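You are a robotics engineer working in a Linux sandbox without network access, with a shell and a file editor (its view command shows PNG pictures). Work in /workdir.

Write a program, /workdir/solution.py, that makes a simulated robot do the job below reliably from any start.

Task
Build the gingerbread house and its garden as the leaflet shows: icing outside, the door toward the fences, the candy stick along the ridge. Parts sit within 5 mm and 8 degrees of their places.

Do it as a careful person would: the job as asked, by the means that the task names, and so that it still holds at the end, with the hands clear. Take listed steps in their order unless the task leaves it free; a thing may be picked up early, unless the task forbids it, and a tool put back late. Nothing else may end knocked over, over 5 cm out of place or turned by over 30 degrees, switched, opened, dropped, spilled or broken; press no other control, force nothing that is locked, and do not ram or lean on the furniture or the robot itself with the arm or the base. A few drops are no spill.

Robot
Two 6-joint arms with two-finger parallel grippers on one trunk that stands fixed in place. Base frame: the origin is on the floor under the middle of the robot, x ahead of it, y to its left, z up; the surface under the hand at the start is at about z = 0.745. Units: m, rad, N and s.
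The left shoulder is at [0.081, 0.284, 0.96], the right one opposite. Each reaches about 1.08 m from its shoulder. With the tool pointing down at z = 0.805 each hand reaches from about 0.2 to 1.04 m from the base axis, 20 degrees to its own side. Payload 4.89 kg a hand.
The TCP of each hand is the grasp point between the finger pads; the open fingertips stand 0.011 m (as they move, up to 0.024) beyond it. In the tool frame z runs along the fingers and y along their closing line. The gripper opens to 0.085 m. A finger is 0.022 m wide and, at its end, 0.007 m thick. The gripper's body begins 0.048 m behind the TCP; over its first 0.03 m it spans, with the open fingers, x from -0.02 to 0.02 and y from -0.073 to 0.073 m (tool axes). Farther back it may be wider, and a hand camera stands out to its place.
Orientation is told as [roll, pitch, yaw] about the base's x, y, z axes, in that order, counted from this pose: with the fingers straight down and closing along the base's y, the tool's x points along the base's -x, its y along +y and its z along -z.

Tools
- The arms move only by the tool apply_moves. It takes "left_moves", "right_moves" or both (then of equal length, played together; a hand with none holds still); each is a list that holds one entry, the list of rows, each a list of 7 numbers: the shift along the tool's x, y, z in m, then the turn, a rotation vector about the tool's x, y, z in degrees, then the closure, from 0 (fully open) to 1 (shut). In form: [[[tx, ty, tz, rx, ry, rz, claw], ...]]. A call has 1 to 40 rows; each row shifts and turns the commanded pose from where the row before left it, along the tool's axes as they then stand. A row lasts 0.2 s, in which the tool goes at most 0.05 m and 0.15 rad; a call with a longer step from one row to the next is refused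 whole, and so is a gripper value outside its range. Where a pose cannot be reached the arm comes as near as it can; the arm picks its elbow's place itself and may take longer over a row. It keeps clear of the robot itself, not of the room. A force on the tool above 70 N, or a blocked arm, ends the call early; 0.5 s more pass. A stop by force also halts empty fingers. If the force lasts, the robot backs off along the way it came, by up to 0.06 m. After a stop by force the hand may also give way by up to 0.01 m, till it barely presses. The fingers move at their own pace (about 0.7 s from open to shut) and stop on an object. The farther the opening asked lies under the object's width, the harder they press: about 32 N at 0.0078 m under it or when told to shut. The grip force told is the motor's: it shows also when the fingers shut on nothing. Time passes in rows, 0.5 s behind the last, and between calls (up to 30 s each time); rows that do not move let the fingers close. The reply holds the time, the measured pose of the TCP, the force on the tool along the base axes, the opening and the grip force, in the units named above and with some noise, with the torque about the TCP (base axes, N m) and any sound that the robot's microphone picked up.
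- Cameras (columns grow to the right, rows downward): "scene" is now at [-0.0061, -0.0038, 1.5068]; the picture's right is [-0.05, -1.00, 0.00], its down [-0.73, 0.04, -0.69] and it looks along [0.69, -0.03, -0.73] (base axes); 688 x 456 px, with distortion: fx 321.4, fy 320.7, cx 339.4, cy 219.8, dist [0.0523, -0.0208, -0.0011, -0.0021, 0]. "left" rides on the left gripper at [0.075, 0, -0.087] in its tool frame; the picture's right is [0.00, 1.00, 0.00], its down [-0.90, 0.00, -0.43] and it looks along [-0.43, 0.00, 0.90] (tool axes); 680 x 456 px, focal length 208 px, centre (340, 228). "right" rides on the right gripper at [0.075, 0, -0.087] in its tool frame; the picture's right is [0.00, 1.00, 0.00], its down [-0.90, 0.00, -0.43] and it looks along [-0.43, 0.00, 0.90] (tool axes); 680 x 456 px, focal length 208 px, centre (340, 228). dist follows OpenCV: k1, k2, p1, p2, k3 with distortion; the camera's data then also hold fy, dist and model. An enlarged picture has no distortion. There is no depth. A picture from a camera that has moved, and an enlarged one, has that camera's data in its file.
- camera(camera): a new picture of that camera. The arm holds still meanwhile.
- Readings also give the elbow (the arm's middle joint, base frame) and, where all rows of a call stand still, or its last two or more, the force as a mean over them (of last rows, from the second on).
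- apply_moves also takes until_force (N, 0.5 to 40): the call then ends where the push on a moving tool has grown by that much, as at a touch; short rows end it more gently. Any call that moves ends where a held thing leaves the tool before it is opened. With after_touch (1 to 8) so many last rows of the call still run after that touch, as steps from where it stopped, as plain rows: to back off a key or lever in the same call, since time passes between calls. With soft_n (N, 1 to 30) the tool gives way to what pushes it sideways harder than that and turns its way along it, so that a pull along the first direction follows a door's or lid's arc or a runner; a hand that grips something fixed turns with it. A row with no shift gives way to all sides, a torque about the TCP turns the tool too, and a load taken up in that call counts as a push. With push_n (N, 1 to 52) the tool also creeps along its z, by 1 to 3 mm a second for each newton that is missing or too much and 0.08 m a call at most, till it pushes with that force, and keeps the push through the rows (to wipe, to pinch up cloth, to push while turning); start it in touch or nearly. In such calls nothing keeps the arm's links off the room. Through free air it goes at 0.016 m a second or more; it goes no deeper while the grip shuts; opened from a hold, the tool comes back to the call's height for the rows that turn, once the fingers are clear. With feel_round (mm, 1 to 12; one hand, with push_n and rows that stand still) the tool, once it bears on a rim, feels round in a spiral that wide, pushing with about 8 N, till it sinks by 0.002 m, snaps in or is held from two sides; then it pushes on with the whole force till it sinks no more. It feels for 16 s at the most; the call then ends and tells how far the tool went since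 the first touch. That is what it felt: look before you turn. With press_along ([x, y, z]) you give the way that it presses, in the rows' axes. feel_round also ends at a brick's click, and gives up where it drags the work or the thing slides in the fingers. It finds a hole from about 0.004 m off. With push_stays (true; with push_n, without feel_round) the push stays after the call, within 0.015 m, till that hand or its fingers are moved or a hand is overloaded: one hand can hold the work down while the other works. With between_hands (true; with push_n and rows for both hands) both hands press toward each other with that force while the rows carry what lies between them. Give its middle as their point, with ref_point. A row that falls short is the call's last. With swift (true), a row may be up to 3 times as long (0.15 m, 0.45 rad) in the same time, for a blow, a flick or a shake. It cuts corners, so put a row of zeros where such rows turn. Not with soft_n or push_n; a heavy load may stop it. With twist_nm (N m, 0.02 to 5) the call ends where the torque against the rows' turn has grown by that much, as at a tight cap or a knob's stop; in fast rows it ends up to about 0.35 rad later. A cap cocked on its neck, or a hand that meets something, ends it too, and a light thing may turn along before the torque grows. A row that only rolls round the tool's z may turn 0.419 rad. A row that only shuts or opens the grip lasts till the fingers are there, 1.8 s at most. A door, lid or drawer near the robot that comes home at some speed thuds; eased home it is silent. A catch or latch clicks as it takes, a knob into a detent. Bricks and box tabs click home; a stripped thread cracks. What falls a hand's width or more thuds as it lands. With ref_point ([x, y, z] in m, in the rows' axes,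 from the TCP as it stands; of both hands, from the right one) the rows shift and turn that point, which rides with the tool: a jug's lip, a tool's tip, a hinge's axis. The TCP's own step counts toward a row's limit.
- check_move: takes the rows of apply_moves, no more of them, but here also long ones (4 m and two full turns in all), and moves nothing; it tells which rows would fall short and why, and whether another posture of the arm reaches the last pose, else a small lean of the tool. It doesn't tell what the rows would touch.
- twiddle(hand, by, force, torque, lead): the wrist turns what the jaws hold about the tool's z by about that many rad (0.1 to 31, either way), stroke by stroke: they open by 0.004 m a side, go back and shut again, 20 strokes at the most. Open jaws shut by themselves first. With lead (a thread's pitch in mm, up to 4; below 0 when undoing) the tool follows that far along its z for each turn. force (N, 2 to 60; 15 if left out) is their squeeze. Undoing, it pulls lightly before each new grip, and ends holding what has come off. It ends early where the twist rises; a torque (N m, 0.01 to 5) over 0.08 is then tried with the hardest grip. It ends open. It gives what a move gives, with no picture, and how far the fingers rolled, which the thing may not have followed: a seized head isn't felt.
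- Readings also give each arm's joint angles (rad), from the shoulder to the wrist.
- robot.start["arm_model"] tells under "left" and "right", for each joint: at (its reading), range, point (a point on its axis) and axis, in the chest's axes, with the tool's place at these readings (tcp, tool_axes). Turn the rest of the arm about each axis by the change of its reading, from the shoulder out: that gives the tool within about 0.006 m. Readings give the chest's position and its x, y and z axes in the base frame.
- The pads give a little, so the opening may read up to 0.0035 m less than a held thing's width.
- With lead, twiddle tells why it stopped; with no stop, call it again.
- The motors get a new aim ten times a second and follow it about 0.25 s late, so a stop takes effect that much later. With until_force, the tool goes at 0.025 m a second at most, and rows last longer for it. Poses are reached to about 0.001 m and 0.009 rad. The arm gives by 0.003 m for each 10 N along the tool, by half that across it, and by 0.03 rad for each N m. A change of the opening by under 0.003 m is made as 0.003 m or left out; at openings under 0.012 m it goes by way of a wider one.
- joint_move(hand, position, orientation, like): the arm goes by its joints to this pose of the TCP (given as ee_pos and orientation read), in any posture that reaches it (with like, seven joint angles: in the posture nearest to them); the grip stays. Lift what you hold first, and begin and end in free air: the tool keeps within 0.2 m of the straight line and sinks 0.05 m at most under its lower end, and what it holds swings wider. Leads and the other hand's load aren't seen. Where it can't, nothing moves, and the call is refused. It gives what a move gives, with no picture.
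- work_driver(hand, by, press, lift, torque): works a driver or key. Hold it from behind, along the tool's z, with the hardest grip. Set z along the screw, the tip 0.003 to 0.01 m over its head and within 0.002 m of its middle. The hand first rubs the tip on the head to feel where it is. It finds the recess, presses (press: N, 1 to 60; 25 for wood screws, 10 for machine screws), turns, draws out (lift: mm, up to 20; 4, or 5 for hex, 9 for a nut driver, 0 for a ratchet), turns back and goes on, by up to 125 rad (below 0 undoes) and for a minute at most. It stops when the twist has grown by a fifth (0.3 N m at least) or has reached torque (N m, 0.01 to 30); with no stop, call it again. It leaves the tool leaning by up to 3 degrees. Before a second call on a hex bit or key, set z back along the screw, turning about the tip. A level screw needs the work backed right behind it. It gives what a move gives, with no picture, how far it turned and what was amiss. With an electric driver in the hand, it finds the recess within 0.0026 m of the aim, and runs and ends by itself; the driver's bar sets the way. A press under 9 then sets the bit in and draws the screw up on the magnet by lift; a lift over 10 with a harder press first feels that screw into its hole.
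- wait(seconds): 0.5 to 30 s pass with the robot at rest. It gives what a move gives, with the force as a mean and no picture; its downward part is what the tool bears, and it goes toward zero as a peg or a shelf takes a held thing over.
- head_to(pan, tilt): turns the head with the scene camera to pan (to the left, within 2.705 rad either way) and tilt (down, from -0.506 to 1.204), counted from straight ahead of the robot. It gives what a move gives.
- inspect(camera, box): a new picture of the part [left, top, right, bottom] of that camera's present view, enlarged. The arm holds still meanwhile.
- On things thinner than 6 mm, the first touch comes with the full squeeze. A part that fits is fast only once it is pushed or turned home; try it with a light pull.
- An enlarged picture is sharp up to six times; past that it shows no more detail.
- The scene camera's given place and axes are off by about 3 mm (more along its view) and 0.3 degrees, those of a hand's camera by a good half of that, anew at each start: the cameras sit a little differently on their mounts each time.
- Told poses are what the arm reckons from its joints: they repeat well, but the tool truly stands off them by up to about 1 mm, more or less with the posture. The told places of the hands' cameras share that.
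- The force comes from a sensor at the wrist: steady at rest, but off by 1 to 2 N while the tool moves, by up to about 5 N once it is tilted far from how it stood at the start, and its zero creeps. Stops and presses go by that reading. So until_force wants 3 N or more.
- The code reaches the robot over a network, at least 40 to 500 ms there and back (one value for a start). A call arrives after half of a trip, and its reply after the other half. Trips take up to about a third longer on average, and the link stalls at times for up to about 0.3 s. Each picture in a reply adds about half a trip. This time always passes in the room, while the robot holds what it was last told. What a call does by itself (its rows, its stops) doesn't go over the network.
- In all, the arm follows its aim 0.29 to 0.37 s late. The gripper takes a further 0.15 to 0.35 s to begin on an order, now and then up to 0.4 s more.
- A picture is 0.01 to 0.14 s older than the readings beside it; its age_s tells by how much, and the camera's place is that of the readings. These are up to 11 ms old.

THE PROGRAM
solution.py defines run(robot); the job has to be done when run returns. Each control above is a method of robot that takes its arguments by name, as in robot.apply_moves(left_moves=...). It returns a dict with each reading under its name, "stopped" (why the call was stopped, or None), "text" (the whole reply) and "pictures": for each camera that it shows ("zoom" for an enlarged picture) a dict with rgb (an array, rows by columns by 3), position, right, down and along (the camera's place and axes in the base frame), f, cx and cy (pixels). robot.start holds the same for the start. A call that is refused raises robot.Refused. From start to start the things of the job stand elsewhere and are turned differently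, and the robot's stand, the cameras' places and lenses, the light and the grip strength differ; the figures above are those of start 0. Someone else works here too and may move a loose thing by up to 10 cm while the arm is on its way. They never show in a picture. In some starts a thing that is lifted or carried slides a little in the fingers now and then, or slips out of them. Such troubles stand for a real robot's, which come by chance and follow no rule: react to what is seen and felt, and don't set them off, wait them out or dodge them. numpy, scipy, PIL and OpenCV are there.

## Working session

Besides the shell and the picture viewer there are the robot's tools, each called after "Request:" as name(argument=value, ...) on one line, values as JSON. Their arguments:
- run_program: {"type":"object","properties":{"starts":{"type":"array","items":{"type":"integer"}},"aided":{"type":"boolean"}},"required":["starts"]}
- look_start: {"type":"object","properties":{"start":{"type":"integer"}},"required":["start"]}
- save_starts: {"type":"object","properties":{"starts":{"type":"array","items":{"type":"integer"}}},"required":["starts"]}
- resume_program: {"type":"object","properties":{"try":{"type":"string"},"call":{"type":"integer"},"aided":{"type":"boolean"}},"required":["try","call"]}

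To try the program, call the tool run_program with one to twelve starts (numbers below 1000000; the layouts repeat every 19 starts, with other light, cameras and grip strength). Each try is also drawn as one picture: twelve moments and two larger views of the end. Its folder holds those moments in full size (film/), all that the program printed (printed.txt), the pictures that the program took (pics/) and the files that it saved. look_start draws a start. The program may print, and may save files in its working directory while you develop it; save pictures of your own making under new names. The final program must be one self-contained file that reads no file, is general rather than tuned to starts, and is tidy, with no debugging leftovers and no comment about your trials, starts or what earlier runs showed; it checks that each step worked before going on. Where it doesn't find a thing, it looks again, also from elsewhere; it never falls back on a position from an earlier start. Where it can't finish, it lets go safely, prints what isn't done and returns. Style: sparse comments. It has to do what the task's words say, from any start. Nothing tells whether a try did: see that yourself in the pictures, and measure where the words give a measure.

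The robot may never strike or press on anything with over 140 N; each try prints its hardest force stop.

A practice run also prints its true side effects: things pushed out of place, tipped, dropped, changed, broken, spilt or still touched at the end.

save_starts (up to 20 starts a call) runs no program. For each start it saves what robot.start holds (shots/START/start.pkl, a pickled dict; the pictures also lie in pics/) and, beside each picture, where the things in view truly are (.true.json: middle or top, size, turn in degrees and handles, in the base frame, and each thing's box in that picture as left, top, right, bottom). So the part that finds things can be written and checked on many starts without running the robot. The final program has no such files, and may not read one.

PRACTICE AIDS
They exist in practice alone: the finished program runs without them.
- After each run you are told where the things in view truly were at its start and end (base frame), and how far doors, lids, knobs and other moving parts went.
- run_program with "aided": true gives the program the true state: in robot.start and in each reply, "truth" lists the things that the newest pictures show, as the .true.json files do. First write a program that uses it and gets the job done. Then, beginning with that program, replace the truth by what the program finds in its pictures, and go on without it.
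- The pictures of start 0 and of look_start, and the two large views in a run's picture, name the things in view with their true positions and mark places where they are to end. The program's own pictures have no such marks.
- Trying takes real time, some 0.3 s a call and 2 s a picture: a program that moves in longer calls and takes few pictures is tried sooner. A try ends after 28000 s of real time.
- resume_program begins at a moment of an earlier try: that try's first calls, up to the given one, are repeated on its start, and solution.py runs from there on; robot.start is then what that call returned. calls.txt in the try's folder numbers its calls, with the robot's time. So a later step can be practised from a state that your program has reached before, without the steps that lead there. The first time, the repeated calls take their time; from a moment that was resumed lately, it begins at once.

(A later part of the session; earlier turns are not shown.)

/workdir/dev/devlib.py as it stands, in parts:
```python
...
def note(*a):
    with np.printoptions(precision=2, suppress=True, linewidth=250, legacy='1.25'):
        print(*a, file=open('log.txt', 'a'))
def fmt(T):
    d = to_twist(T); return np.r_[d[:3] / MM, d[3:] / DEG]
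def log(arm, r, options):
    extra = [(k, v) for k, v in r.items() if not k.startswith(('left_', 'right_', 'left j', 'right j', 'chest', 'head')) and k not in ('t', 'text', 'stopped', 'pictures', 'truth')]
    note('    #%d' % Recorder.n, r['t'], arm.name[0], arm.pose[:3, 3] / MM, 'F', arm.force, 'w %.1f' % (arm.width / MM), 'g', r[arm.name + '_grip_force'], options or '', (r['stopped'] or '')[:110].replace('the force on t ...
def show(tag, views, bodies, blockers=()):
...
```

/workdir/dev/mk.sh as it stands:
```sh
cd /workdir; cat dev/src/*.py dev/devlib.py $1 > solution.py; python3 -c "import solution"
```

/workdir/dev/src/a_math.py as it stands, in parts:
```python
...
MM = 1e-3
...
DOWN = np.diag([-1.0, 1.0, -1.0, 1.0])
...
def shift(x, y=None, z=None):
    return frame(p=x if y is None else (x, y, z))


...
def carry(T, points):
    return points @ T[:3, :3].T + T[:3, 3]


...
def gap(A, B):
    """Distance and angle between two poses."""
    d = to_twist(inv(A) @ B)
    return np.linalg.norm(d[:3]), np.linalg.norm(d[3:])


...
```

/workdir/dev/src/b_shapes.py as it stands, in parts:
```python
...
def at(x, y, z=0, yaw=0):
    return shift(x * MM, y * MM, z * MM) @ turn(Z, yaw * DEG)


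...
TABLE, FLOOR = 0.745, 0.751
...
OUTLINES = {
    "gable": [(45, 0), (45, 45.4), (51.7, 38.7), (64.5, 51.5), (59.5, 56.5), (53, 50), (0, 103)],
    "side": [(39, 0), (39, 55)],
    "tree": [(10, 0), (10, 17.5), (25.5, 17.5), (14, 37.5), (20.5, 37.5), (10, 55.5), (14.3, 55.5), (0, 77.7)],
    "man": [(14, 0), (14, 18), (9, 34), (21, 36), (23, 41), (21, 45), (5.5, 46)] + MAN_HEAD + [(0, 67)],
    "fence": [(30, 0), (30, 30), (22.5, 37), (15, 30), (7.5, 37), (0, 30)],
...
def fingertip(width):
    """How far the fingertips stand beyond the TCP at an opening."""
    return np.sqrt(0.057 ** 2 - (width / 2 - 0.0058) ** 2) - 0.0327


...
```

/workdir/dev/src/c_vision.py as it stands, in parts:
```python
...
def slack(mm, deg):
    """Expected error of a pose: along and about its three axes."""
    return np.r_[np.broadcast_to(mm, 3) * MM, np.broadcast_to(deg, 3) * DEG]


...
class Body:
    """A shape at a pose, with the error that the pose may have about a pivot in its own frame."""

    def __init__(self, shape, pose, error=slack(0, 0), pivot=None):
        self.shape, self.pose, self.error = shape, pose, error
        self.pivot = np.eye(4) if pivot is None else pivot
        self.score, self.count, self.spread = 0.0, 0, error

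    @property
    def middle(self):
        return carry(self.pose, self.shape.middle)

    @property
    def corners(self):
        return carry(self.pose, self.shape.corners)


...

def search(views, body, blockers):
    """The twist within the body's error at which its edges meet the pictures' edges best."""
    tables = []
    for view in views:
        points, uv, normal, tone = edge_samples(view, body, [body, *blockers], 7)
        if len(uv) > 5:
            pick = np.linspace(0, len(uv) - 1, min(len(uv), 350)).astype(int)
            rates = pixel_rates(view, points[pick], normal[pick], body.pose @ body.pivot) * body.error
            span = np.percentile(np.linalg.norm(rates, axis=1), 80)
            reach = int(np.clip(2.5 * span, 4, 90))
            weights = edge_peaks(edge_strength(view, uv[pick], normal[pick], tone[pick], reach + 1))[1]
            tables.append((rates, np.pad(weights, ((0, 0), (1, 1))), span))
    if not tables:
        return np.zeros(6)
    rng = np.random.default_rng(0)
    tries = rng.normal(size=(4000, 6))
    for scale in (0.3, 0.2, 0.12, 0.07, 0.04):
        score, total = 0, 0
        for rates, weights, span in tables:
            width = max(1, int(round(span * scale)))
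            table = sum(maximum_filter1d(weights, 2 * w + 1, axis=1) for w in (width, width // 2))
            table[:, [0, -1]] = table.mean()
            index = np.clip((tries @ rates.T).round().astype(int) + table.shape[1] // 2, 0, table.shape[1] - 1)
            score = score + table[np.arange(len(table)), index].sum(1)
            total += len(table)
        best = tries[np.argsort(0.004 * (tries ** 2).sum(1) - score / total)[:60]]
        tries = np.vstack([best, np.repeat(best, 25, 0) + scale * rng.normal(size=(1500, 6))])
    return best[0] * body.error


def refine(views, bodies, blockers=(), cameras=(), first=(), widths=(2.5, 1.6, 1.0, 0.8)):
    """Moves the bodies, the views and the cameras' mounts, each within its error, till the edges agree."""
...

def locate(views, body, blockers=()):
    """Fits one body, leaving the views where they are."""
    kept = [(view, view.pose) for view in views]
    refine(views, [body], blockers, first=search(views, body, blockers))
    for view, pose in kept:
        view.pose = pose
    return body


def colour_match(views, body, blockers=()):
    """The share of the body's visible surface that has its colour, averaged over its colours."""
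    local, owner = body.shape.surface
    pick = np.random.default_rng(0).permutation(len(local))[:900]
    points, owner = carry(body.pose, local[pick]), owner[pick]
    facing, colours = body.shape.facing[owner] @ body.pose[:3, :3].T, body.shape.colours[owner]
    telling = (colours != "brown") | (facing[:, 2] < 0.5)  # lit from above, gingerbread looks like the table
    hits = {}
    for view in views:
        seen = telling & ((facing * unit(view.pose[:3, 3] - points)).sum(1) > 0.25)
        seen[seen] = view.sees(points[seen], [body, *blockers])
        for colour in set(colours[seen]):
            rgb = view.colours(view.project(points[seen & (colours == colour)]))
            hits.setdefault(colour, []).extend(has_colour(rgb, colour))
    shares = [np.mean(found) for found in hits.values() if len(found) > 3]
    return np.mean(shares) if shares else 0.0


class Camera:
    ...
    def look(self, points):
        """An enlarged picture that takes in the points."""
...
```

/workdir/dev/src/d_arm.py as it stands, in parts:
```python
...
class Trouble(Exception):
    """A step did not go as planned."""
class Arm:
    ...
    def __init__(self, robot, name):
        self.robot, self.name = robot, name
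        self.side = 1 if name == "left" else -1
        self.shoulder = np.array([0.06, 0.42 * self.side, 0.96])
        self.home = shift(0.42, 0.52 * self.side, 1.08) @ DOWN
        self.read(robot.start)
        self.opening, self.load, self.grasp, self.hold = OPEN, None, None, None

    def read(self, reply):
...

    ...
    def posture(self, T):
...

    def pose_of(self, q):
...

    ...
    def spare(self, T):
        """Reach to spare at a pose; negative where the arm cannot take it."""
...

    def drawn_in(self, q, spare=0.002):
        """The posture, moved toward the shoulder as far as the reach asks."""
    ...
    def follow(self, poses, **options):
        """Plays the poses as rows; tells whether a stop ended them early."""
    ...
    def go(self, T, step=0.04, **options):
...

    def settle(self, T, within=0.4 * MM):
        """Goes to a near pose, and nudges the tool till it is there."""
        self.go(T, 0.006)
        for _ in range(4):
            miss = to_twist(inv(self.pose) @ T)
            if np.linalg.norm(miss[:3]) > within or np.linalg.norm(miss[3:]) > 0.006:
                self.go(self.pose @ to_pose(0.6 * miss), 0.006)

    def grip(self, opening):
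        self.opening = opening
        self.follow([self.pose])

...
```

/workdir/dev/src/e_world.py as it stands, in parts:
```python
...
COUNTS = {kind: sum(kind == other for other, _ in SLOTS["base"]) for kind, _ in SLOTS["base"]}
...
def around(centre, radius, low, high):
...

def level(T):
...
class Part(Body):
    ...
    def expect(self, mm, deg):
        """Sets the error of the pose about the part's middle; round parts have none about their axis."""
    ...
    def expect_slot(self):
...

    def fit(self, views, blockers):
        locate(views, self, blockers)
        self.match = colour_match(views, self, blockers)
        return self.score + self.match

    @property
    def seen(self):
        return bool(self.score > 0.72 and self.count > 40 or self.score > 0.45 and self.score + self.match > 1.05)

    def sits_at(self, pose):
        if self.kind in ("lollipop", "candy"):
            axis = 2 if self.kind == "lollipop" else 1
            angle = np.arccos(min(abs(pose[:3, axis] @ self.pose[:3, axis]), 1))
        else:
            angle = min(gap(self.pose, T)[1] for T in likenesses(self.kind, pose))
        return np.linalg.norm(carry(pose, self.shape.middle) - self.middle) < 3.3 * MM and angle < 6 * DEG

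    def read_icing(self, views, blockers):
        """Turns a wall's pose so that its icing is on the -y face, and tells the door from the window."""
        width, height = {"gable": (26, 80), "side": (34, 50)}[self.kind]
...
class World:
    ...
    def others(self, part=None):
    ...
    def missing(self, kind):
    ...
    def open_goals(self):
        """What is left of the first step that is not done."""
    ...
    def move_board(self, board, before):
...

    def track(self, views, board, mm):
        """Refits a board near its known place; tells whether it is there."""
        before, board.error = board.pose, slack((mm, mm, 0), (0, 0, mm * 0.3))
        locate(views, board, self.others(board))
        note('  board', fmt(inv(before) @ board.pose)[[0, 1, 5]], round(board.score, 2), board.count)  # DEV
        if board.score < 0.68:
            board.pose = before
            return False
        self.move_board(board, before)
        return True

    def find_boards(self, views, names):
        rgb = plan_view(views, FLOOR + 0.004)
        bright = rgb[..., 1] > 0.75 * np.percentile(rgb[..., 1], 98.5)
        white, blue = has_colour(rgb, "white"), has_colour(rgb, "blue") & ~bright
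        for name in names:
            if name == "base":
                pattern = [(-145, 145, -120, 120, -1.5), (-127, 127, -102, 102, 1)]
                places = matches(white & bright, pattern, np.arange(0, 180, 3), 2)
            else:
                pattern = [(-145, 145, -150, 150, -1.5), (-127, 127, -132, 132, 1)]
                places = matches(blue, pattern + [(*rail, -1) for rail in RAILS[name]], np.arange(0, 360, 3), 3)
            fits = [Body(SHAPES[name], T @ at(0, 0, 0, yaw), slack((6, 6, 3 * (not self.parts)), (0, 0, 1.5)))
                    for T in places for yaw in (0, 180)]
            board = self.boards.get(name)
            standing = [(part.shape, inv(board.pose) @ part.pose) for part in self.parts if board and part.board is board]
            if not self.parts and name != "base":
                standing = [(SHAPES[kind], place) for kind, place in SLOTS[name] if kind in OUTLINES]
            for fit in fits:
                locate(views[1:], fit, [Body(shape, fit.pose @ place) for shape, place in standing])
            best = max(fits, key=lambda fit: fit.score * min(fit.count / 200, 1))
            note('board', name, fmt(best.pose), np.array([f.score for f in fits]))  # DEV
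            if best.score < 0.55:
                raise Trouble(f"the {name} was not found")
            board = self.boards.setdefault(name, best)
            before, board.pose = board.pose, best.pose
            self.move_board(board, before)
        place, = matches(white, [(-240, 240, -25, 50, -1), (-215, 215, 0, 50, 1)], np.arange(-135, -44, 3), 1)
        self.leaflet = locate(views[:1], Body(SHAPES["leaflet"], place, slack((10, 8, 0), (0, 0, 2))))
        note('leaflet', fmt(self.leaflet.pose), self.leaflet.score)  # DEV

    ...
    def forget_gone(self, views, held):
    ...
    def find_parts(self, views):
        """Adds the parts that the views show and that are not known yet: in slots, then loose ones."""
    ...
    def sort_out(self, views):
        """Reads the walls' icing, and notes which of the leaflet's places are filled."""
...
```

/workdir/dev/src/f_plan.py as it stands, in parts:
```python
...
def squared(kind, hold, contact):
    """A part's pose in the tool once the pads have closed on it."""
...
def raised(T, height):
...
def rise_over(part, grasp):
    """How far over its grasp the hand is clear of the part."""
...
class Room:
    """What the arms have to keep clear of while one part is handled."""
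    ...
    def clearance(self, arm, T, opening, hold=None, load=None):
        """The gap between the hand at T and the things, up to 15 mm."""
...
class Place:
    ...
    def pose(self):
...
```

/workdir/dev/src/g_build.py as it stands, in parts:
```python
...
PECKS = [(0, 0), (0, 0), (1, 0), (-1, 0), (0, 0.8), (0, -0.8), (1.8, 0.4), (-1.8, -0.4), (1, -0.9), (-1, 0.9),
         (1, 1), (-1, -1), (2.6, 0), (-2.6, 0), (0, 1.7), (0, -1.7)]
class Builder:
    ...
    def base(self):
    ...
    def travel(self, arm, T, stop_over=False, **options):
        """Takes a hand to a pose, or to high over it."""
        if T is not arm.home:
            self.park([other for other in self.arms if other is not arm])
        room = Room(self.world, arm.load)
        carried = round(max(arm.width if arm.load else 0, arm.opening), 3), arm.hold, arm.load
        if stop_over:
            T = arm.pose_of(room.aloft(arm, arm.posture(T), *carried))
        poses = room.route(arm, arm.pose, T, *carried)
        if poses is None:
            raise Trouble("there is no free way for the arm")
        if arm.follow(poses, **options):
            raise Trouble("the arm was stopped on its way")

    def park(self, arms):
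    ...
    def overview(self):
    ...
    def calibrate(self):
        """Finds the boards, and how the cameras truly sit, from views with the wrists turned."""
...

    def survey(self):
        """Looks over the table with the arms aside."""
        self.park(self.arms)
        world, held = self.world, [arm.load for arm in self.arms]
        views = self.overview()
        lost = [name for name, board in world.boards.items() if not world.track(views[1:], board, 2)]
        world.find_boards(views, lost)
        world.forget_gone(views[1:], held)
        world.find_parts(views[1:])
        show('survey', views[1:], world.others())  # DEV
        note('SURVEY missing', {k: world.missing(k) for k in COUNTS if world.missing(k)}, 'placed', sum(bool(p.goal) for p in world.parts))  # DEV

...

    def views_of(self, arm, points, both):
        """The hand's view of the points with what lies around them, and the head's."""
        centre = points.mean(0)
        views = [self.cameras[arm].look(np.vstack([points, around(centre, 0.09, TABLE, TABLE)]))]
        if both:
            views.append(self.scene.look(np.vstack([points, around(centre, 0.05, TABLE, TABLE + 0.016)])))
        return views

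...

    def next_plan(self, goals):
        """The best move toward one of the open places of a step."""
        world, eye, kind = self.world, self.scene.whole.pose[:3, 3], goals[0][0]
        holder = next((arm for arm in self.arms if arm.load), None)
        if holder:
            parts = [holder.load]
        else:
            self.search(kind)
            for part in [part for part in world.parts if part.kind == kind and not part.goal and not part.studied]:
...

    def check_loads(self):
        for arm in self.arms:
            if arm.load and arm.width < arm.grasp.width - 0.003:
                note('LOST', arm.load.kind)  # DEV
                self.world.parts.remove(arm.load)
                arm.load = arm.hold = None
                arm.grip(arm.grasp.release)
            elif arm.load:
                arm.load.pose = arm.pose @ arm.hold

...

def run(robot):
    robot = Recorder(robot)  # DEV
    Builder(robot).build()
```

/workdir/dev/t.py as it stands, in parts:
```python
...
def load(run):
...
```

```bash
cd /workdir; cp -r dev/src dev/src_015; python3 - <<'E'
def sub(p, pairs):
    p='dev/src/'+p; s=open(p).read()
    for a,b in pairs:
        assert s.count(a)==1,(p,a,s.count(a))
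        s=s.replace(a,b)
    open(p,'w').write(s)
def between(p,a,b,new):
    p='dev/src/'+p; s=open(p).read(); i=s.index(a); j=s.index(b,i) if b else len(s)
    open(p,'w').write(s[:i]+new+s[j:])
open('dev/ed.py','w').write('''
def sub(p, pairs):
    p='/workdir/dev/src/'+p; s=open(p).read()
    for a,b in pairs:
        assert s.count(a)==1,(p,a,s.count(a))
        s=s.replace(a,b)
    open(p,'w').write(s)
def between(p,a,b,new):
    p='/workdir/dev/src/'+p; s=open(p).read(); assert s.count(a)==1,(a,s.count(a)); i=s.index(a); j=s.index(b,i+1) if b else len(s)
    open(p,'w').write(s[:i]+new+s[j:])
''')

between('c_vision.py','def locate(','def colour_match','''def locate(views, body, blockers=()):
    """Fits one body, leaving the views where they are."""
    fixed = [copy(view) for view in views]
    for view in fixed:
        view.error = slack(0.1, 0.015)
    refine(fixed, [body], blockers, first=search(views, body, blockers))
    return body


''')
sub('d_arm.py',[("self.home = shift(0.42, 0.52 * self.side, 1.08) @ DOWN","self.home = at(470, 480 * self.side, 1100, -60 * self.side) @ DOWN")])
between('d_arm.py','    def settle(','    def grip(','''    def lower(self, T, point, step, **options):
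        """Brings a point of the tool over its place at pose T, and down to it; small turns would jolt it."""
        way = carry(T, point) - carry(self.pose, point)
        across = int(np.hypot(*way[:2]) / 0.004) + 1
        n = max(int(abs(way[2]) / step) + 1, across)
        shares = [(min(k / across, 1), min(k / across, 1), k / n) for k in range(1, n + 1)]
        return self.follow([shift(way * share) @ self.pose for share in shares], **options)

    def rise(self, height, step=0.004):
        return self.go(self.pose_of(self.drawn_in(self.posture(raised(self.pose, height)), 0)), step)

    def turn_to(self, T, within=0.009):
        if gap(self.pose, T)[1] > within:
            self.go(T, 0.008, until_force=5)

''')
between('e_world.py','    def fit(self','    @property','''    def fit(self, views, blockers):
        locate(views, self, blockers)
        self.match = colour_match(views, self, blockers)
        return self.score + self.match

    def refit(self, views, blockers, errors):
        """Fits within ever wider errors; a wider one has to do clearly better."""
        start, best = self.pose, None
        for error in errors:
            trial = copy(self)
            trial.pose, trial.error = start, error
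            trial.fit(views, blockers)
            note('     try', fmt(inv(start) @ trial.pose), round(trial.score, 2), round(trial.match, 2), trial.count)  # DEV
            if best is None or trial.score + trial.match / 3 > best.score + best.match / 3 + 0.04:
                best = trial
        vars(self).update(vars(best))
        return self.seen

''')
between('e_world.py','    def track(','    def find_boards','''    def track(self, views, board, mm, watching=()):
        """Refits a board near its known place, and sets the watching views by it; tells whether it is there."""
        before, blockers = board.pose, self.others(board)
        trial = Body(board.shape, level(before), slack((mm, mm, 0.5), (0.1, 0.1, mm * 0.3)))
        first = search(views, trial, blockers)
        refine([*views, *watching], [trial], blockers, first=first, widths=(4, 2.5, 1.6, 1.0, 0.8))
        note('  board', fmt(inv(before) @ trial.pose), round(trial.score, 2), trial.count, *[fmt(inv(v.told @ v.camera.pose) @ v.pose)[[0, 1, 3, 4]] for v in watching])  # DEV
        if trial.score > 0.68:
            board.pose = trial.pose
            self.move_board(board, before)
        return trial.score > 0.68

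''')
between('g_build.py','    def survey(','    def search','''    def watch(self, points, arm=None):
        """Views of the points by the head, if a hand is at work, and by the parked hands."""
        cameras = [self.scene] * bool(arm) + [self.cameras[other] for other in self.arms if other is not arm]
        views = [camera.look(points) for camera in cameras]
        for view in views:
            view.error = slack(1, 0.1)
        return views

    def survey(self):
        """Looks over the table with the arms aside."""
        self.park(self.arms)
        world, held = self.world, [arm.load for arm in self.arms]
        whole, *tiles = self.overview()
        sides = self.watch(np.vstack([self.base.corners, around(self.base.middle, 0.05, TABLE, TABLE + 0.12)]))
        lost = [name for name, board in world.boards.items() if not world.track(tiles, board, 2, sides * (name == "base"))]
        world.find_boards([whole, *tiles], lost)
        world.forget_gone(tiles + sides, held)
        world.find_parts(tiles + sides)
        show('survey', tiles + sides, world.others())  # DEV
        note('SURVEY missing', {k: world.missing(k) for k in COUNTS if world.missing(k)}, 'placed', sum(bool(p.goal) for p in world.parts))  # DEV

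''')
between('g_build.py','    def views_of(','    def next_plan','''    def measure(self, arm, points, board, watched=True):
        """Views of the points by the hand and by those who watch, with the board refitted in them."""
        centre = points.mean(0)
        own = [self.cameras[arm].look(np.vstack([points, around(centre, 0.09, TABLE, TABLE)]))]
        watching = self.watch(np.vstack([points, around(centre, 0.06, TABLE, TABLE + 0.016)]), arm) if watched else []
        if board and not self.world.track(own, board, 1.2, watching):
            show('lost', own + watching, [board], self.world.others())  # DEV
            raise Trouble("a board is not where it was")
        return own + watching

    def recheck(self, arm, part, watched):
        """Refits a part that is about to be taken."""
        world, views = self.world, self.measure(arm, part.corners, part.board, watched)
        (part.expect_slot() if part.board else part.expect(1, 1.5)).fit(views, world.others(part))
        note('fetch', part.kind, fmt(part.pose), round(part.score, 2), round(part.match, 2), part.count)  # DEV
        show('fetch_' + part.kind, views, [part] + [part.board] * bool(part.board), world.others())  # DEV
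        if not part.seen:
            world.parts.remove(part)
            raise Trouble(f"a {part.kind} is not where it was")

    def fetch(self, plan):
        arm, part, grasp = plan.arm, plan.part, plan.grasp
        arm.opening, rise = grasp.approach, rise_over(part, grasp)
        self.travel(arm, raised(part.pose @ grasp.tool, rise), stop_over=True)
        self.recheck(arm, part, False)
        self.travel(arm, raised(part.pose @ grasp.tool, rise), until_force=6)
        self.recheck(arm, part, True)
        T, tips = part.pose @ grasp.tool, fingertip(grasp.width) * Z
        if Room(self.world, part).clearance(arm, T, grasp.approach) < 0.3 * MM:
            raise Trouble("there is no room for the fingers")
        arm.turn_to(raised(T, rise), 0.015)
        stopped = arm.lower(raised(T, 0.007), tips, 0.005, until_force=5) or arm.lower(T, tips, 0.0015, until_force=4)
        if stopped and arm.pose[2, 3] > T[2, 3] + 0.002:
            raise Trouble("the fingers met something")
        arm.grip(grasp.squeeze)
        if not grasp.width - 0.0036 < arm.width < grasp.width + 0.002:
            arm.grip(grasp.approach)
            raise Trouble("the grip missed")
        arm.load, arm.grasp, arm.hold = part, grasp, squared(part.kind, inv(arm.pose) @ part.pose, grasp.contact)
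        part.board = part.goal = None
        note('hold', fmt(inv(arm.pose) @ part.pose @ grasp.tool))  # DEV
        if arm.rise(0.016):
            raise Trouble("the part did not come up")

    def sight(self, arm, place):
        """Measures the held part, which may have slid between the pads, against the place's board."""
        part, world = arm.load, self.world
        part.pose = arm.pose @ arm.hold
        views = self.measure(arm, np.vstack([part.corners, carry(place.pose, part.shape.corners)]), place.board)
        give = 0.3 if part.kind in OUTLINES else 1.5
        part.pivot = inv(arm.hold) @ shift(carry(arm.hold, arm.grasp.contact))
        errors = [slack((mm, 0.25, mm), (give, deg, give)) for mm, deg in ((0.5, 0.6), (2, 4), (5, 12))]
        seen = part.refit(views, world.others(part), errors)
        note('sight', part.kind, fmt(inv(arm.pose @ arm.hold) @ part.pose), round(part.score, 2), round(part.match, 2), 'SLID' * bool(gap(arm.pose @ arm.hold, part.pose)[0] > 0.002))  # DEV
        show('sight_' + part.kind, views, [part, place.board], world.others(part))  # DEV
        if not seen:
            raise Trouble("the part is not in the hand as it was")
        arm.hold = inv(arm.pose) @ part.pose

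    def insert(self, arm, place):
        """Sets the held part into its slot, trying beside it where it lands on the rim."""
        for count, (x, y) in enumerate(PECKS):
            if count % 3 == 1:
                self.sight(arm, place)
            seat, foot = place.pose @ at(x, y) @ inv(arm.hold), arm.hold[:3, 3]
            height = lambda: carry(arm.pose, foot)[2] - place.pose[2, 3]
            arm.turn_to(raised(seat, place.hover))
            if not arm.lower(raised(seat, place.depth + 0.0025), foot, 0.004, until_force=4):
                note('over', (x, y), fmt(inv(place.pose) @ arm.pose @ arm.hold))  # DEV
                arm.lower(raised(seat, -0.0012), foot, 0.0013, until_force=3)
            if 0.002 < height() < place.depth - 0.0025:
                arm.lower(raised(arm.pose, -height() - 0.001), foot, 0.0013, until_force=8)
            note('down', fmt(inv(place.pose) @ arm.pose @ arm.hold))  # DEV
            self.check_grip(arm)
            if height() < 0.003:
                return
            arm.rise(place.hover - height())
        raise Trouble("the part did not go into its slot")

    def lay(self, arm, place):
        T, middle = place.pose @ inv(arm.hold), carry(arm.hold, arm.load.shape.middle)
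        arm.turn_to(raised(T, place.hover))
        if not arm.lower(raised(T, 0.007), middle, 0.004, until_force=4):
            arm.lower(raised(T, 0.002 if arm.load.kind == "candy" else -0.001), middle, 0.0013, until_force=3)
        note('laid', fmt(inv(place.pose) @ arm.pose @ arm.hold))  # DEV
        self.check_grip(arm)
        if arm.pose[2, 3] > T[2, 3] + 0.004:
            raise Trouble("the part met something")

    def put(self, plan):
        arm, part, grasp, place, world = plan.arm, plan.part, plan.grasp, plan.place, self.world
        self.travel(arm, raised(place.pose @ inv(arm.hold), place.hover), stop_over=True)
        self.sight(arm, place)
        self.travel(arm, raised(place.pose @ inv(arm.hold), place.hover), until_force=6)
        self.sight(arm, place)
        T = place.pose @ inv(arm.hold)
        if arm.spare(T) < -0.003 or Room(world, part).clearance(arm, T, grasp.release) < 0.2 * MM:
            raise Trouble("there is no room for the fingers")
        if place.depth:
            self.insert(arm, place)
        else:
            self.lay(arm, place)
        arm.load = arm.hold = None
        part.pose, part.studied = place.pose, False
        part.board = place.board if place.depth or place.board is self.base else None
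        arm.grip(grasp.release)
        arm.rise(rise_over(part, grasp), 0.008)
        views = self.measure(arm, part.corners, place.board)
        seen = part.refit(views, world.others(part), [part.expect(*error).error for error in ((0.8, 1), (3, 5))])
        note('placed', part.kind, fmt(inv(place.pose) @ part.pose), round(part.score, 2), round(part.match, 2))  # DEV
        show('placed_' + part.kind, views, [part, place.board], world.others())  # DEV
        if not seen:
            world.parts.remove(part)
            raise Trouble(f"a {part.kind} did not stay where it was put")
        part.studied = True
        world.sort_out(views)

''')
between('g_build.py','    def check_loads(','def run(','''    def check_grip(self, arm):
        if arm.load and arm.width < max(arm.grasp.squeeze + 0.001, arm.grasp.width - 0.0045):
            part, arm.load, arm.hold = arm.load, None, None
            self.world.parts.remove(part)
            arm.grip(arm.grasp.release)
            raise Trouble(f"a {part.kind} slipped out of the fingers")

    def build(self):
        setbacks = most = 0
        while setbacks < 4:
            try:
                for arm in self.arms:
                    self.check_grip(arm)
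                if not self.calibrated:
                    self.calibrate()
                self.survey()
                if not self.world.open_goals():
                    return
                for _ in range(24):
                    if self.world.open_goals():
                        plan = self.next_plan(self.world.open_goals())
                        if not plan.arm.load:
                            self.fetch(plan)
                        self.put(plan)
                        if sum(bool(part.goal) for part in self.world.parts) > most:
                            setbacks, most = 0, most + 1
            except (Trouble, self.robot.Refused) as trouble:
                note('TROUBLE', trouble)  # DEV
                print(f"Looking again: {trouble}.")
            setbacks += 1
        print("Not done:", ", ".join(goal[0] for goal in self.world.open_goals()))


''')
sub('g_build.py',[('''        if arm.follow(poses, **options):
            raise Trouble("the arm was stopped on its way")
''','''        stopped = arm.follow(poses, **options)
        self.check_grip(arm)
        if arm.load:
            arm.load.pose = arm.pose @ arm.hold
        if stopped:
            raise Trouble("the arm was stopped on its way")
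''')])
s=open('dev/devlib.py').read()
s=s.replace("with np.printoptions(precision=2, suppress=True, linewidth=250, legacy='1.25'):","with np.printoptions(precision=2, suppress=True, linewidth=250, legacy='1.25'):\n        a = [' '.join(str(x).split()).replace('[ ', '[') if isinstance(x, np.ndarray) else x for x in a]")
open('dev/devlib.py','w').write(s)
E
sh dev/mk.sh
```

```text
(no output)
```

Request:
run_program(starts=[5,0,3,4])

```text
start 5: the program ran to its end; ended at 210 s after 125 calls; force stops 0; side effects: gb front is still touched; picture: runs/017_start5/film.png
truly, at the start (base frame, m): slotted house base middle [0.623, 0.012, 0.753], turned 177.0 degrees; door gable middle [0.706, 0.41, 0.802], turned -87.0 degrees; window gable middle [0.771, 0.413, 0.802], turned -87.0 degrees; gingerbread side middle [0.641, 0.407, 0.778], turned -87.0 degrees; gingerbread side middle [0.576, 0.404, 0.778], turned -87.0 degrees; gingerbread tree middle [0.777, 0.278, 0.79], turned -87.0 degrees; gingerbread tree middle [0.712, 0.275, 0.79], turned -87.0 degrees; red lollipop middle [0.674, 0.173, 0.756], turned -154.0 degrees; red lollipop middle [0.515, 0.209, 0.756], turned 85.0 degrees; gingerbread man middle [0.647, 0.272, 0.784], turned -87.0 degrees; gingerbread fence middle [0.573, -0.213, 0.769], turned -83.0 degrees; gingerbread fence middle [0.585, -0.317, 0.769], turned -83.0 degrees; gingerbread roof middle [0.705, -0.18, 0.761], turned -83.0 degrees; gingerbread roof middle [0.717, -0.284, 0.761], turned -83.0 degrees; candy stick middle [0.725, -0.359, 0.765], turned -83.0 degrees; roof board middle [0.669, -0.262, 0.755], turned -83.0 degrees
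truly, at the end (base frame, m): slotted house base middle [0.623, 0.012, 0.753], turned 177.0 degrees; door gable middle [0.625, 0.024, 0.929], turned 177.0 degrees; window gable middle [0.771, 0.413, 0.802], turned -87.0 degrees; gingerbread side middle [0.641, 0.407, 0.778], turned -87.0 degrees; gingerbread side middle [0.576, 0.404, 0.778], turned -87.0 degrees; gingerbread tree middle [0.777, 0.278, 0.79], turned -87.0 degrees; gingerbread tree middle [0.712, 0.275, 0.79], turned -87.0 degrees; red lollipop middle [0.674, 0.173, 0.756], turned -154.0 degrees; red lollipop middle [0.515, 0.209, 0.756], turned 85.0 degrees; gingerbread man middle [0.647, 0.272, 0.784], turned -87.0 degrees; gingerbread fence middle [0.573, -0.213, 0.769], turned -83.0 degrees; gingerbread fence middle [0.585, -0.317, 0.769], turned -83.0 degrees; gingerbread roof middle [0.705, -0.18, 0.761], turned -83.0 degrees; gingerbread roof middle [0.717, -0.284, 0.761], turned -83.0 degrees; candy stick middle [0.725, -0.359, 0.765], turned -83.0 degrees; roof board middle [0.669, -0.262, 0.755], turned -83.0 degrees
Looking again: the part is not in the hand as it was.
Looking again: the part is not in the hand as it was.
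Looking again: the part is not in the hand as it was.
Looking again: the part is not in the hand as it was.
Not done: gable, gable

start 0: the program ran to its end; ended at 297 s after 143 calls; force stops 0; side effects: gb wall0 on the floor; picture: runs/017_start0/film.png
truly, at the start (base frame, m): slotted house base middle [0.751, -0.052, 0.753], turned -98.0 degrees; door gable middle [0.745, 0.311, 0.802], turned -94.0 degrees; window gable middle [0.81, 0.306, 0.802], turned -94.0 degrees; gingerbread side middle [0.68, 0.316, 0.778], turned -94.0 degrees; gingerbread side middle [0.615, 0.321, 0.778], turned -94.0 degrees; gingerbread tree middle [0.799, 0.171, 0.79], turned -94.0 degrees; gingerbread tree middle [0.734, 0.176, 0.79], turned -94.0 degrees; red lollipop middle [0.702, 0.221, 0.762], turned 159.0 degrees; red lollipop middle [0.58, 0.143, 0.762], turned -174.0 degrees; gingerbread man middle [0.669, 0.181, 0.784], turned -94.0 degrees; gingerbread fence middle [0.574, -0.288, 0.769], turned -90.0 degrees; gingerbread fence middle [0.573, -0.393, 0.769], turned -90.0 degrees; gingerbread roof middle [0.709, -0.271, 0.761], turned -90.0 degrees; gingerbread roof middle [0.708, -0.376, 0.761], turned -90.0 degrees; candy stick middle [0.707, -0.452, 0.765], turned -90.0 degrees; roof board middle [0.663, -0.349, 0.755], turned -90.0 degrees
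truly, at the end (base frame, m): slotted house base middle [0.751, -0.052, 0.753], turned -98.0 degrees; door gable middle [0.739, -0.05, 0.8], turned -98.0 degrees; window gable middle [0.832, -0.062, 0.8], turned 82.0 degrees; gingerbread side middle [0.458, 0.683, 0.003], turned 46.0 degrees; gingerbread side middle [0.78, -0.098, 0.776], turned -7.0 degrees; gingerbread tree middle [0.799, 0.171, 0.79], turned -94.0 degrees; gingerbread tree middle [0.734, 0.176, 0.79], turned -94.0 degrees; red lollipop middle [0.702, 0.221, 0.762], turned 159.0 degrees; red lollipop middle [0.58, 0.143, 0.762], turned -174.0 degrees; gingerbread man middle [0.669, 0.181, 0.784], turned -94.0 degrees; gingerbread fence middle [0.574, -0.288, 0.769], turned -90.0 degrees; gingerbread fence middle [0.573, -0.393, 0.769], turned -90.0 degrees; gingerbread roof middle [0.709, -0.271, 0.761], turned -90.0 degrees; gingerbread roof middle [0.708, -0.376, 0.761], turned -90.0 degrees; candy stick middle [0.707, -0.452, 0.765], turned -90.0 degrees; roof board middle [0.663, -0.349, 0.755], turned -90.0 degrees
Looking again: the part is not in the hand as it was.
Looking again: the part is not in the hand as it was.
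Looking again: the part is not in the hand as it was.
Looking again: a side slipped out of the fingers.
Not done: side

start 3: the program ran to its end; ended at 219 s after 125 calls; force stops 0; side effects: gb wall0 is still touched; picture: runs/017_start3/film.png
truly, at the start (base frame, m): slotted house base middle [0.742, -0.105, 0.753], turned 93.0 degrees; door gable middle [0.735, 0.245, 0.802], turned -90.0 degrees; window gable middle [0.8, 0.245, 0.802], turned -90.0 degrees; gingerbread side middle [0.67, 0.245, 0.778], turned -90.0 degrees; gingerbread side middle [0.605, 0.245, 0.778], turned -90.0 degrees; gingerbread tree middle [0.8, 0.11, 0.79], turned -90.0 degrees; gingerbread tree middle [0.735, 0.11, 0.79], turned -90.0 degrees; red lollipop middle [0.605, 0.155, 0.78], turned -90.0 degrees; red lollipop middle [0.578, -0.002, 0.756], turned 68.0 degrees; gingerbread man middle [0.67, 0.11, 0.784], turned -90.0 degrees; gingerbread fence middle [0.588, -0.358, 0.769], turned -84.0 degrees; gingerbread fence middle [0.599, -0.463, 0.769], turned -84.0 degrees; gingerbread roof middle [0.72, -0.326, 0.761], turned -84.0 degrees; gingerbread roof middle [0.731, -0.43, 0.761], turned -84.0 degrees; candy stick middle [0.74, -0.506, 0.765], turned -84.0 degrees; gable board middle [0.7, 0.195, 0.753], turned -90.0 degrees
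truly, at the end (base frame, m): slotted house base middle [0.742, -0.105, 0.753], turned 93.0 degrees; door gable middle [0.753, -0.104, 0.8], turned 93.0 degrees; window gable middle [0.658, -0.109, 0.8], turned -87.0 degrees; gingerbread side middle [0.705, -0.064, 0.904], turned -177.0 degrees; gingerbread side middle [0.605, 0.245, 0.778], turned -90.0 degrees; gingerbread tree middle [0.8, 0.11, 0.79], turned -90.0 degrees; gingerbread tree middle [0.735, 0.11, 0.79], turned -90.0 degrees; red lollipop middle [0.605, 0.155, 0.78], turned -90.0 degrees; red lollipop middle [0.578, -0.002, 0.756], turned 68.0 degrees; gingerbread man middle [0.67, 0.11, 0.784], turned -90.0 degrees; gingerbread fence middle [0.588, -0.358, 0.769], turned -84.0 degrees; gingerbread fence middle [0.599, -0.463, 0.769], turned -84.0 degrees; gingerbread roof middle [0.72, -0.326, 0.761], turned -84.0 degrees; gingerbread roof middle [0.731, -0.43, 0.761], turned -84.0 degrees; candy stick middle [0.74, -0.506, 0.765], turned -84.0 degrees; gable board middle [0.7, 0.195, 0.753], turned -90.0 degrees
Looking again: the part is not in the hand as it was.
Looking again: the part is not in the hand as it was.
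Looking again: the part is not in the hand as it was.
Looking again: the part is not in the hand as it was.
Not done: side, side

start 4: the program ran to its end; ended at 203 s after 125 calls; force stops 0; side effects: gb back is still touched; picture: runs/017_start4/film.png
truly, at the start (base frame, m): slotted house base middle [0.591, -0.052, 0.753], turned 89.0 degrees; door gable middle [0.688, 0.314, 0.802], turned -88.0 degrees; window gable middle [0.753, 0.316, 0.802], turned -88.0 degrees; gingerbread side middle [0.623, 0.312, 0.778], turned -88.0 degrees; gingerbread side middle [0.558, 0.31, 0.778], turned -88.0 degrees; gingerbread tree middle [0.758, 0.181, 0.79], turned -88.0 degrees; gingerbread tree middle [0.693, 0.179, 0.79], turned -88.0 degrees; red lollipop middle [0.58, 0.195, 0.763], turned 39.0 degrees; red lollipop middle [0.604, 0.112, 0.756], turned 95.0 degrees; gingerbread man middle [0.628, 0.177, 0.784], turned -88.0 degrees; gingerbread fence middle [0.56, -0.295, 0.769], turned -88.0 degrees; gingerbread fence middle [0.563, -0.4, 0.769], turned -88.0 degrees; gingerbread roof middle [0.695, -0.274, 0.761], turned -88.0 degrees; gingerbread roof middle [0.697, -0.378, 0.761], turned -88.0 degrees; candy stick middle [0.699, -0.454, 0.765], turned -88.0 degrees; gable board middle [0.655, 0.263, 0.753], turned -88.0 degrees
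truly, at the end (base frame, m): slotted house base middle [0.591, -0.052, 0.753], turned 89.0 degrees; door gable middle [0.603, -0.052, 0.8], turned 89.0 degrees; window gable middle [0.509, -0.05, 0.939], turned -91.0 degrees; gingerbread side middle [0.623, 0.312, 0.778], turned -88.0 degrees; gingerbread side middle [0.558, 0.31, 0.778], turned -88.0 degrees; gingerbread tree middle [0.758, 0.181, 0.79], turned -88.0 degrees; gingerbread tree middle [0.693, 0.179, 0.79], turned -88.0 degrees; red lollipop middle [0.58, 0.195, 0.763], turned 39.0 degrees; red lollipop middle [0.604, 0.112, 0.756], turned 95.0 degrees; gingerbread man middle [0.628, 0.177, 0.784], turned -88.0 degrees; gingerbread fence middle [0.56, -0.295, 0.769], turned -88.0 degrees; gingerbread fence middle [0.563, -0.4, 0.769], turned -88.0 degrees; gingerbread roof middle [0.695, -0.274, 0.761], turned -88.0 degrees; gingerbread roof middle [0.697, -0.378, 0.761], turned -88.0 degrees; candy stick middle [0.699, -0.454, 0.765], turned -88.0 degrees; roof board middle [0.652, -0.353, 0.755], turned -88.0 degrees
Looking again: the part is not in the hand as it was.
Looking again: the part is not in the hand as it was.
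Looking again: the part is not in the hand as it was.
Looking again: the part is not in the hand as it was.
Not done: gable
```

```bash
cd /workdir; cat > dev/lg.sh <<'E'
# lg.sh run [pattern to drop]
sed -n '/^PLAN/,$p' /workdir/runs/$1/log.txt | grep -v -E "^(slot|loose|still|leaflet|icing)" | grep -v -E "${2:-zzzz}"
E
for s in 5 0 3 4; do echo == $s; sh dev/lg.sh 017_start$s "#|board|fetch|hold" | awk '/TROUBLE/{n++} n<1 || /TROUBLE|sight/' | cut -c1-130; done
```

```text
== 5
PLAN gable left 0.0 [0. 0. 92.25 0. 180. 0. ] 0.024 0.016 to [0. -12.5 -2. 0. 0. 0. ] lean [0, 0]
     try [-0.57 0.5 0.02 -0.12 0.27 0.1 ] 0.59 0.0 243
     try [-0.81 0.49 0.16 -0.14 0.52 0.1 ] 0.59 0.0 244
     try [-8.57 0.14 -5.69 -0.31 3.32 -0.16] 0.59 0.0 239
sight gable [-0.57 0.5 0.02 -0.12 0.27 0.1 ] 0.59 0.0 
TROUBLE the part is not in the hand as it was
sight gable [1.3 0.23 -1.61 -0.27 -1.49 0.04] 0.73 0.0 SLID
sight gable [-0.09 1.07 -0.37 0.56 0.03 -0.04] 0.82 0.0 
sight gable [3.94 0.2 -3.87 0.25 -2.17 0.18] 0.79 0.0 SLID
sight gable [-0. 0.62 -0.13 0.19 -0.04 -0.02] 0.79 0.0 
sight gable [5.21 0.6 -4.67 -0.12 -4.79 -0.27] 0.62 0.0 SLID
TROUBLE the part is not in the hand as it was
sight gable [1.08 0.43 -0.47 -0.17 -1.21 -0.03] 0.56 0.0 
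TROUBLE the part is not in the hand as it was
sight gable [1.95 0.36 -0.93 -0.21 -1.78 0.02] 0.68 0.0 SLID
TROUBLE the part is not in the hand as it was
== 0
PLAN gable left 0.0 [0. 0. 92.25 0. 180. 0. ] 0.024 0.016 to [0. -12.5 -2. 0. 0. 0. ] lean [0, 0]
     try [-0.13 0.05 -0.08 0.19 0.08 0.25] 0.67 0.88 354
     try [-0.16 0.07 -0.14 0.2 0.1 0.26] 0.67 0.88 354
     try [-0.16 0.07 -0.15 0.2 0.1 0.26] 0.67 0.88 354
sight gable [-0.13 0.05 -0.08 0.19 0.08 0.25] 0.67 0.88 
     try [0.17 -0.18 0.54 0.23 -0.1 0. ] 0.66 0.83 424
     try [0.16 -0.27 0.81 0.18 -0.07 -0.01] 0.65 0.83 424
     try [0.16 -0.28 0.84 0.18 -0.07 -0.01] 0.65 0.83 424
sight gable [0.17 -0.18 0.54 0.23 -0.1 0. ] 0.66 0.83 
over (0, 0) [-0.7 0.14 14.54 -0.1 -0.17 -0.37]
down [0.23 0.27 0.64 0.01 -0.06 -0.37]
     try [0.12 -0.48 -0.11 -0.1 -0.07 -0.69] 0.74 0.74 399
     try [0.2 -0.44 -0.28 -0.15 -0.08 -0.84] 0.75 0.74 400
placed gable [0.12 -0.48 -0.11 -0.1 -0.07 -0.69] 0.74 0.74
PLAN gable left 1.4 [3.69 0. 91.77 -0. -165. -0. ] 0.024 0.016 to [0. 82.5 -2. 0. 0. 180. ] lean [15, 15]
     try [-1.62 -0.37 -0.24 -0.17 0.36 -0.06] 0.69 0.91 360
     try [-1.78 -0.42 -0.27 -0.2 0.13 -0.06] 0.73 0.91 361
     try [-1.8 -0.41 -0.26 -0.2 0.11 -0.06] 0.73 0.91 361
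sight gable [-1.62 -0.37 -0.24 -0.17 0.36 -0.06] 0.69 0.91 
     try [-0.24 -0.02 -0.11 -0.1 -0.1 0.04] 0.71 0.92 316
     try [-0.3 -0.03 -0.06 -0.1 -0.21 0.05] 0.72 0.91 316
     try [-0.3 -0.03 -0.07 -0.1 -0.22 0.05] 0.72 0.91 316
sight gable [-0.24 -0.02 -0.11 -0.1 -0.1 0.04] 0.71 0.92 
over (0, 0) [-0.57 0.37 13.91 0.22 -0.44 -0.08]
down [0.08 -0.54 -0.08 0.22 -0.33 -0.08]
     try [0.46 0.39 -0.59 0.15 0.08 0.1 ] 0.77 0.96 290
     try [0.53 0.09 -0.75 -0.08 0.07 0.07] 0.69 0.96 330
placed gable [0.46 0.39 -0.59 0.15 0.08 0.1 ] 0.77 0.96
PLAN side left 0.0 [0. 0. 57.25 0. 180. 0. ] 0.024 0.016 to [41.5 35. -2. 0. 0. 90. ] lean [0, 0]
     try [-0. 0.07 0. 0.06 0.02 0.08] 0.38 0.88 126
     try [-0.58 0.08 -0.78 0.09 -0.06 0.08] 0.47 0.83 124
     try [-0.4 0.01 -0.99 0.07 -0.01 0.11] 0.41 0.88 113
sight side [-0.58 0.08 -0.78 0.09 -0.06 0.08] 0.47 0.83 
     try [-0.38 0.22 0.69 0.01 0.27 -0.16] 0.66 0.82 161
     try [-0.68 0.11 1.11 0.05 0.33 -0.05] 0.68 0.81 158
     try [-0.26 0.11 1.52 0.06 -0.2 -0.05] 0.65 0.79 159
sight side [-0.38 0.22 0.69 0.01 0.27 -0.16] 0.66 0.82 
over (0, 0) [0.7 0.35 13.69 0.11 0.03 0.11]
down [-0.37 0.02 -0.21 0.11 0.03 0.11]
     try [0.58 -0.68 -0.81 -0.12 -0.21 0.21] 0.55 0.84 185
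     try [0.1 -1.94 -1.01 -1.4 0.28 0.39] 0.52 0.78 185
placed side [0.58 -0.68 -0.81 -0.12 -0.21 0.21] 0.55 0.84
PLAN side left 0.0 [0. 0. 57.25 0. 180. 0. ] 0.024 0.016 to [-41.5 35. -2. 0. 0. -90. ] lean [0, 0]
     try [0.01 0.07 0.01 -0. -0.02 -0.01] 0.18 1.0 130
     try [1.28 0.1 -0.56 0.05 -1.64 -0.02] 0.22 1.0 129
     try [7.47 0.63 -7.67 0.43 0.71 -0.11] 0.38 0.9 120
sight side [7.47 0.63 -7.67 0.43 0.71 -0.11] 0.38 0.9 SLID
TROUBLE the part is not in the hand as it was
sight side [8.95 0.53 -9.07 0.36 -0.49 -0.05] 0.4 0.9 SLID
TROUBLE the part is not in the hand as it was
sight side [2.48 0.14 -12.86 0.15 -5.13 0.14] 0.43 1.0 SLID
TROUBLE the part is not in the hand as it was
TROUBLE a side slipped out of the fingers
== 3
PLAN gable left 0.0 [0. 0. 92.25 0. 180. 0. ] 0.024 0.016 to [0. -12.5 -2. 0. 0. 0. ] lean [0, 0]
     try [1.22 -0.11 0.15 -0.1 -0.21 0.07] 0.55 0.93 333
     try [1.77 -0.29 -0.09 -0.23 0. -0.02] 0.58 0.92 330
     try [1.81 -0.33 -0.15 -0.25 0.06 -0.04] 0.58 0.92 330
sight gable [1.22 -0.11 0.15 -0.1 -0.21 0.07] 0.55 0.93 
     try [-0.14 -0.21 0.1 -0.14 0.18 -0.04] 0.61 0.91 356
     try [-0.07 -0.21 0.17 -0.14 0.26 -0.07] 0.61 0.91 356
     try [-0.04 -0.21 0.18 -0.14 0.29 -0.07] 0.6 0.91 357
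sight gable [-0.14 -0.21 0.1 -0.14 0.18 -0.04] 0.61 0.91 
over (0, 0) [-0.07 -0.19 14.08 -0.11 0.25 0.05]
down [-0.08 -0.18 0.38 -0.11 0.2 0.05]
     try [0.44 0.07 -0.47 -0.19 0.13 -0.09] 0.59 0.96 363
     try [0.31 0.06 -0.76 -0.19 0.32 -0.1 ] 0.56 0.95 365
placed gable [0.44 0.07 -0.47 -0.19 0.13 -0.09] 0.59 0.96
PLAN gable left 0.0 [0. 0. 92.25 0. 180. 0. ] 0.024 0.016 to [0. 82.5 -2. 0. 0. 180. ] lean [0, 0]
     try [0.05 0.24 -0.14 0.12 0.02 0.17] 0.62 0.85 329
     try [0.07 0.26 -0.21 0.13 0.05 0.18] 0.62 0.85 329
     try [0.07 0.26 -0.21 0.13 0.05 0.18] 0.62 0.85 329
sight gable [0.05 0.24 -0.14 0.12 0.02 0.17] 0.62 0.85 
     try [0.06 -0.09 0.21 0.03 -0.05 -0.04] 0.57 0.82 486
     try [0.07 -0.13 0.32 0.01 -0.08 -0.05] 0.57 0.82 487
     try [0.1 -0.2 -7.22 -0.03 -0.27 0.18] 0.48 0.72 427
sight gable [0.06 -0.09 0.21 0.03 -0.05 -0.04] 0.57 0.82 
over (0, 0) [0.18 -0.28 14.92 -0.11 -0.19 0.09]
down [0.11 -0.18 0.12 -0.11 -0.07 0.09]
     try [-0.17 -1.02 -0.48 0.08 0.02 -0.91] 0.56 0.74 491
     try [-0.14 -1.24 -0.5 -0.06 -0.01 -0.92] 0.57 0.73 491
placed gable [-0.17 -1.02 -0.48 0.08 0.02 -0.91] 0.56 0.74
PLAN side left 0.0 [0. 0. 57.25 0. 180. 0. ] 0.024 0.016 to [41.5 35. -2. 0. 0. 90. ] lean [0, 0]
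     try [0.45 0.69 0.03 0.04 -0.18 -0.16] 0.37 0.62 150
     try [3.74 0.5 0.9 0.01 -2.43 -0.3 ] 0.34 0.72 128
     try [10.69 0.32 -7.19 0.05 -7.19 -0.2 ] 0.27 1.0 124
sight side [0.45 0.69 0.03 0.04 -0.18 -0.16] 0.37 0.62 
TROUBLE the part is not in the hand as it was
sight side [-8.5 0.02 -0.76 -0.12 -3.5 -0.27] 0.43 0.78 SLID
TROUBLE the part is not in the hand as it was
sight side [2.89 0.41 -0.23 -0.02 -2.66 -0.27] 0.31 0.71 SLID
TROUBLE the part is not in the hand as it was
sight side [0.05 0.53 -0.04 0.05 -0.02 -0.31] 0.29 0.67 
TROUBLE the part is not in the hand as it was
== 4
PLAN gable left 0.0 [0. 0. 92.25 0. 180. 0. ] 0.024 0.016 to [0. -12.5 -2. 0. 0. 0. ] lean [0, 0]
     try [-2.11 -0.3 -0.01 -0.18 0.35 -0.01] 0.61 0.92 338
     try [-2.2 -0.22 0.11 -0.13 0.09 0.05] 0.63 0.92 334
     try [-2.19 -0.21 0.13 -0.13 0.06 0.05] 0.63 0.93 334
sight gable [-2.11 -0.3 -0.01 -0.18 0.35 -0.01] 0.61 0.92 SLID
     try [-0.36 -0.52 -0.17 -0.21 0.15 0.01] 0.57 0.91 347
     try [-0.41 -0.55 -0.29 -0.23 0.2 -0. ] 0.57 0.91 347
     try [-0.41 -0.55 -0.3 -0.23 0.21 -0.01] 0.57 0.91 347
sight gable [-0.36 -0.52 -0.17 -0.21 0.15 0.01] 0.57 0.91 
over (0, 0) [-0.09 0.06 14.48 -0.1 0.16 0.3 ]
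down [-0.28 -0.85 0.18 -0.1 0.16 0.3 ]
     try [0.44 0.16 -0.72 -0.05 -0.12 0.25] 0.68 0.94 361
     try [0.44 0.17 -0.92 -0.04 -0.07 0.26] 0.66 0.93 361
placed gable [0.44 0.16 -0.72 -0.05 -0.12 0.25] 0.68 0.94
PLAN gable left 0.0 [0. 0. 92.25 0. 180. 0. ] 0.024 0.016 to [0. 82.5 -2. 0. 0. 180. ] lean [0, 0]
     try [-0.23 0.01 -0.07 -0.19 0.19 -0.29] 0.6 0.81 335
     try [-0.61 0.28 -0.77 0.03 -0.33 -0.29] 0.57 0.8 335
     try [-0.6 0.28 -0.78 0.02 -0.35 -0.3 ] 0.58 0.8 336
sight gable [-0.23 0.01 -0.07 -0.19 0.19 -0.29] 0.6 0.81 
     try [0.11 0.33 0.15 0.22 -0.05 0.33] 0.62 0.82 312
     try [0.12 0.3 0.29 0.21 -0.07 0.32] 0.62 0.82 313
     try [0.07 -0.09 -8.03 0.01 -0.04 0.25] 0.49 0.72 274
sight gable [0.11 0.33 0.15 0.22 -0.05 0.33] 0.62 0.82 
over (0, 0) [-0.6 -0.24 14.79 0.33 -0. 0.33]
down [0.79 0.41 0.1 0.33 -0. 0.21]
     try [0.43 0.73 -0.33 0.82 -0.02 0.23] 0.57 0.79 326
     try [1.42 0.04 -8.37 0.14 0.05 0.3 ] 0.66 0.73 331
placed gable [1.42 0.04 -8.37 0.14 0.05 0.3 ] 0.66 0.73
PLAN gable left 0.0 [0. 0. 92.25 0. 180. 0. ] 0.024 0.016 to [0. 82.5 -2. 0. 0. 180. ] lean [0, 0]
     try [-0.9 0.34 0.98 -0.01 0.25 -0.19] 0.43 0.81 338
     try [3.78 0.07 -3.13 -0.09 -0.52 -0.17] 0.39 0.77 330
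     try [-5.35 -0. -3.06 -0.22 -0.36 -0.26] 0.42 0.78 349
sight gable [-0.9 0.34 0.98 -0.01 0.25 -0.19] 0.43 0.81 
TROUBLE the part is not in the hand as it was
sight gable [-1.13 -0.11 -0.98 -0.31 0.49 -0.44] 0.37 0.82 
TROUBLE the part is not in the hand as it was
sight gable [-0.7 0.3 0.94 -0.05 0.22 -0.16] 0.44 0.82 
TROUBLE the part is not in the hand as it was
sight gable [-0.77 0.37 0.95 -0.03 0.25 -0.23] 0.44 0.82 
TROUBLE the part is not in the hand as it was
```

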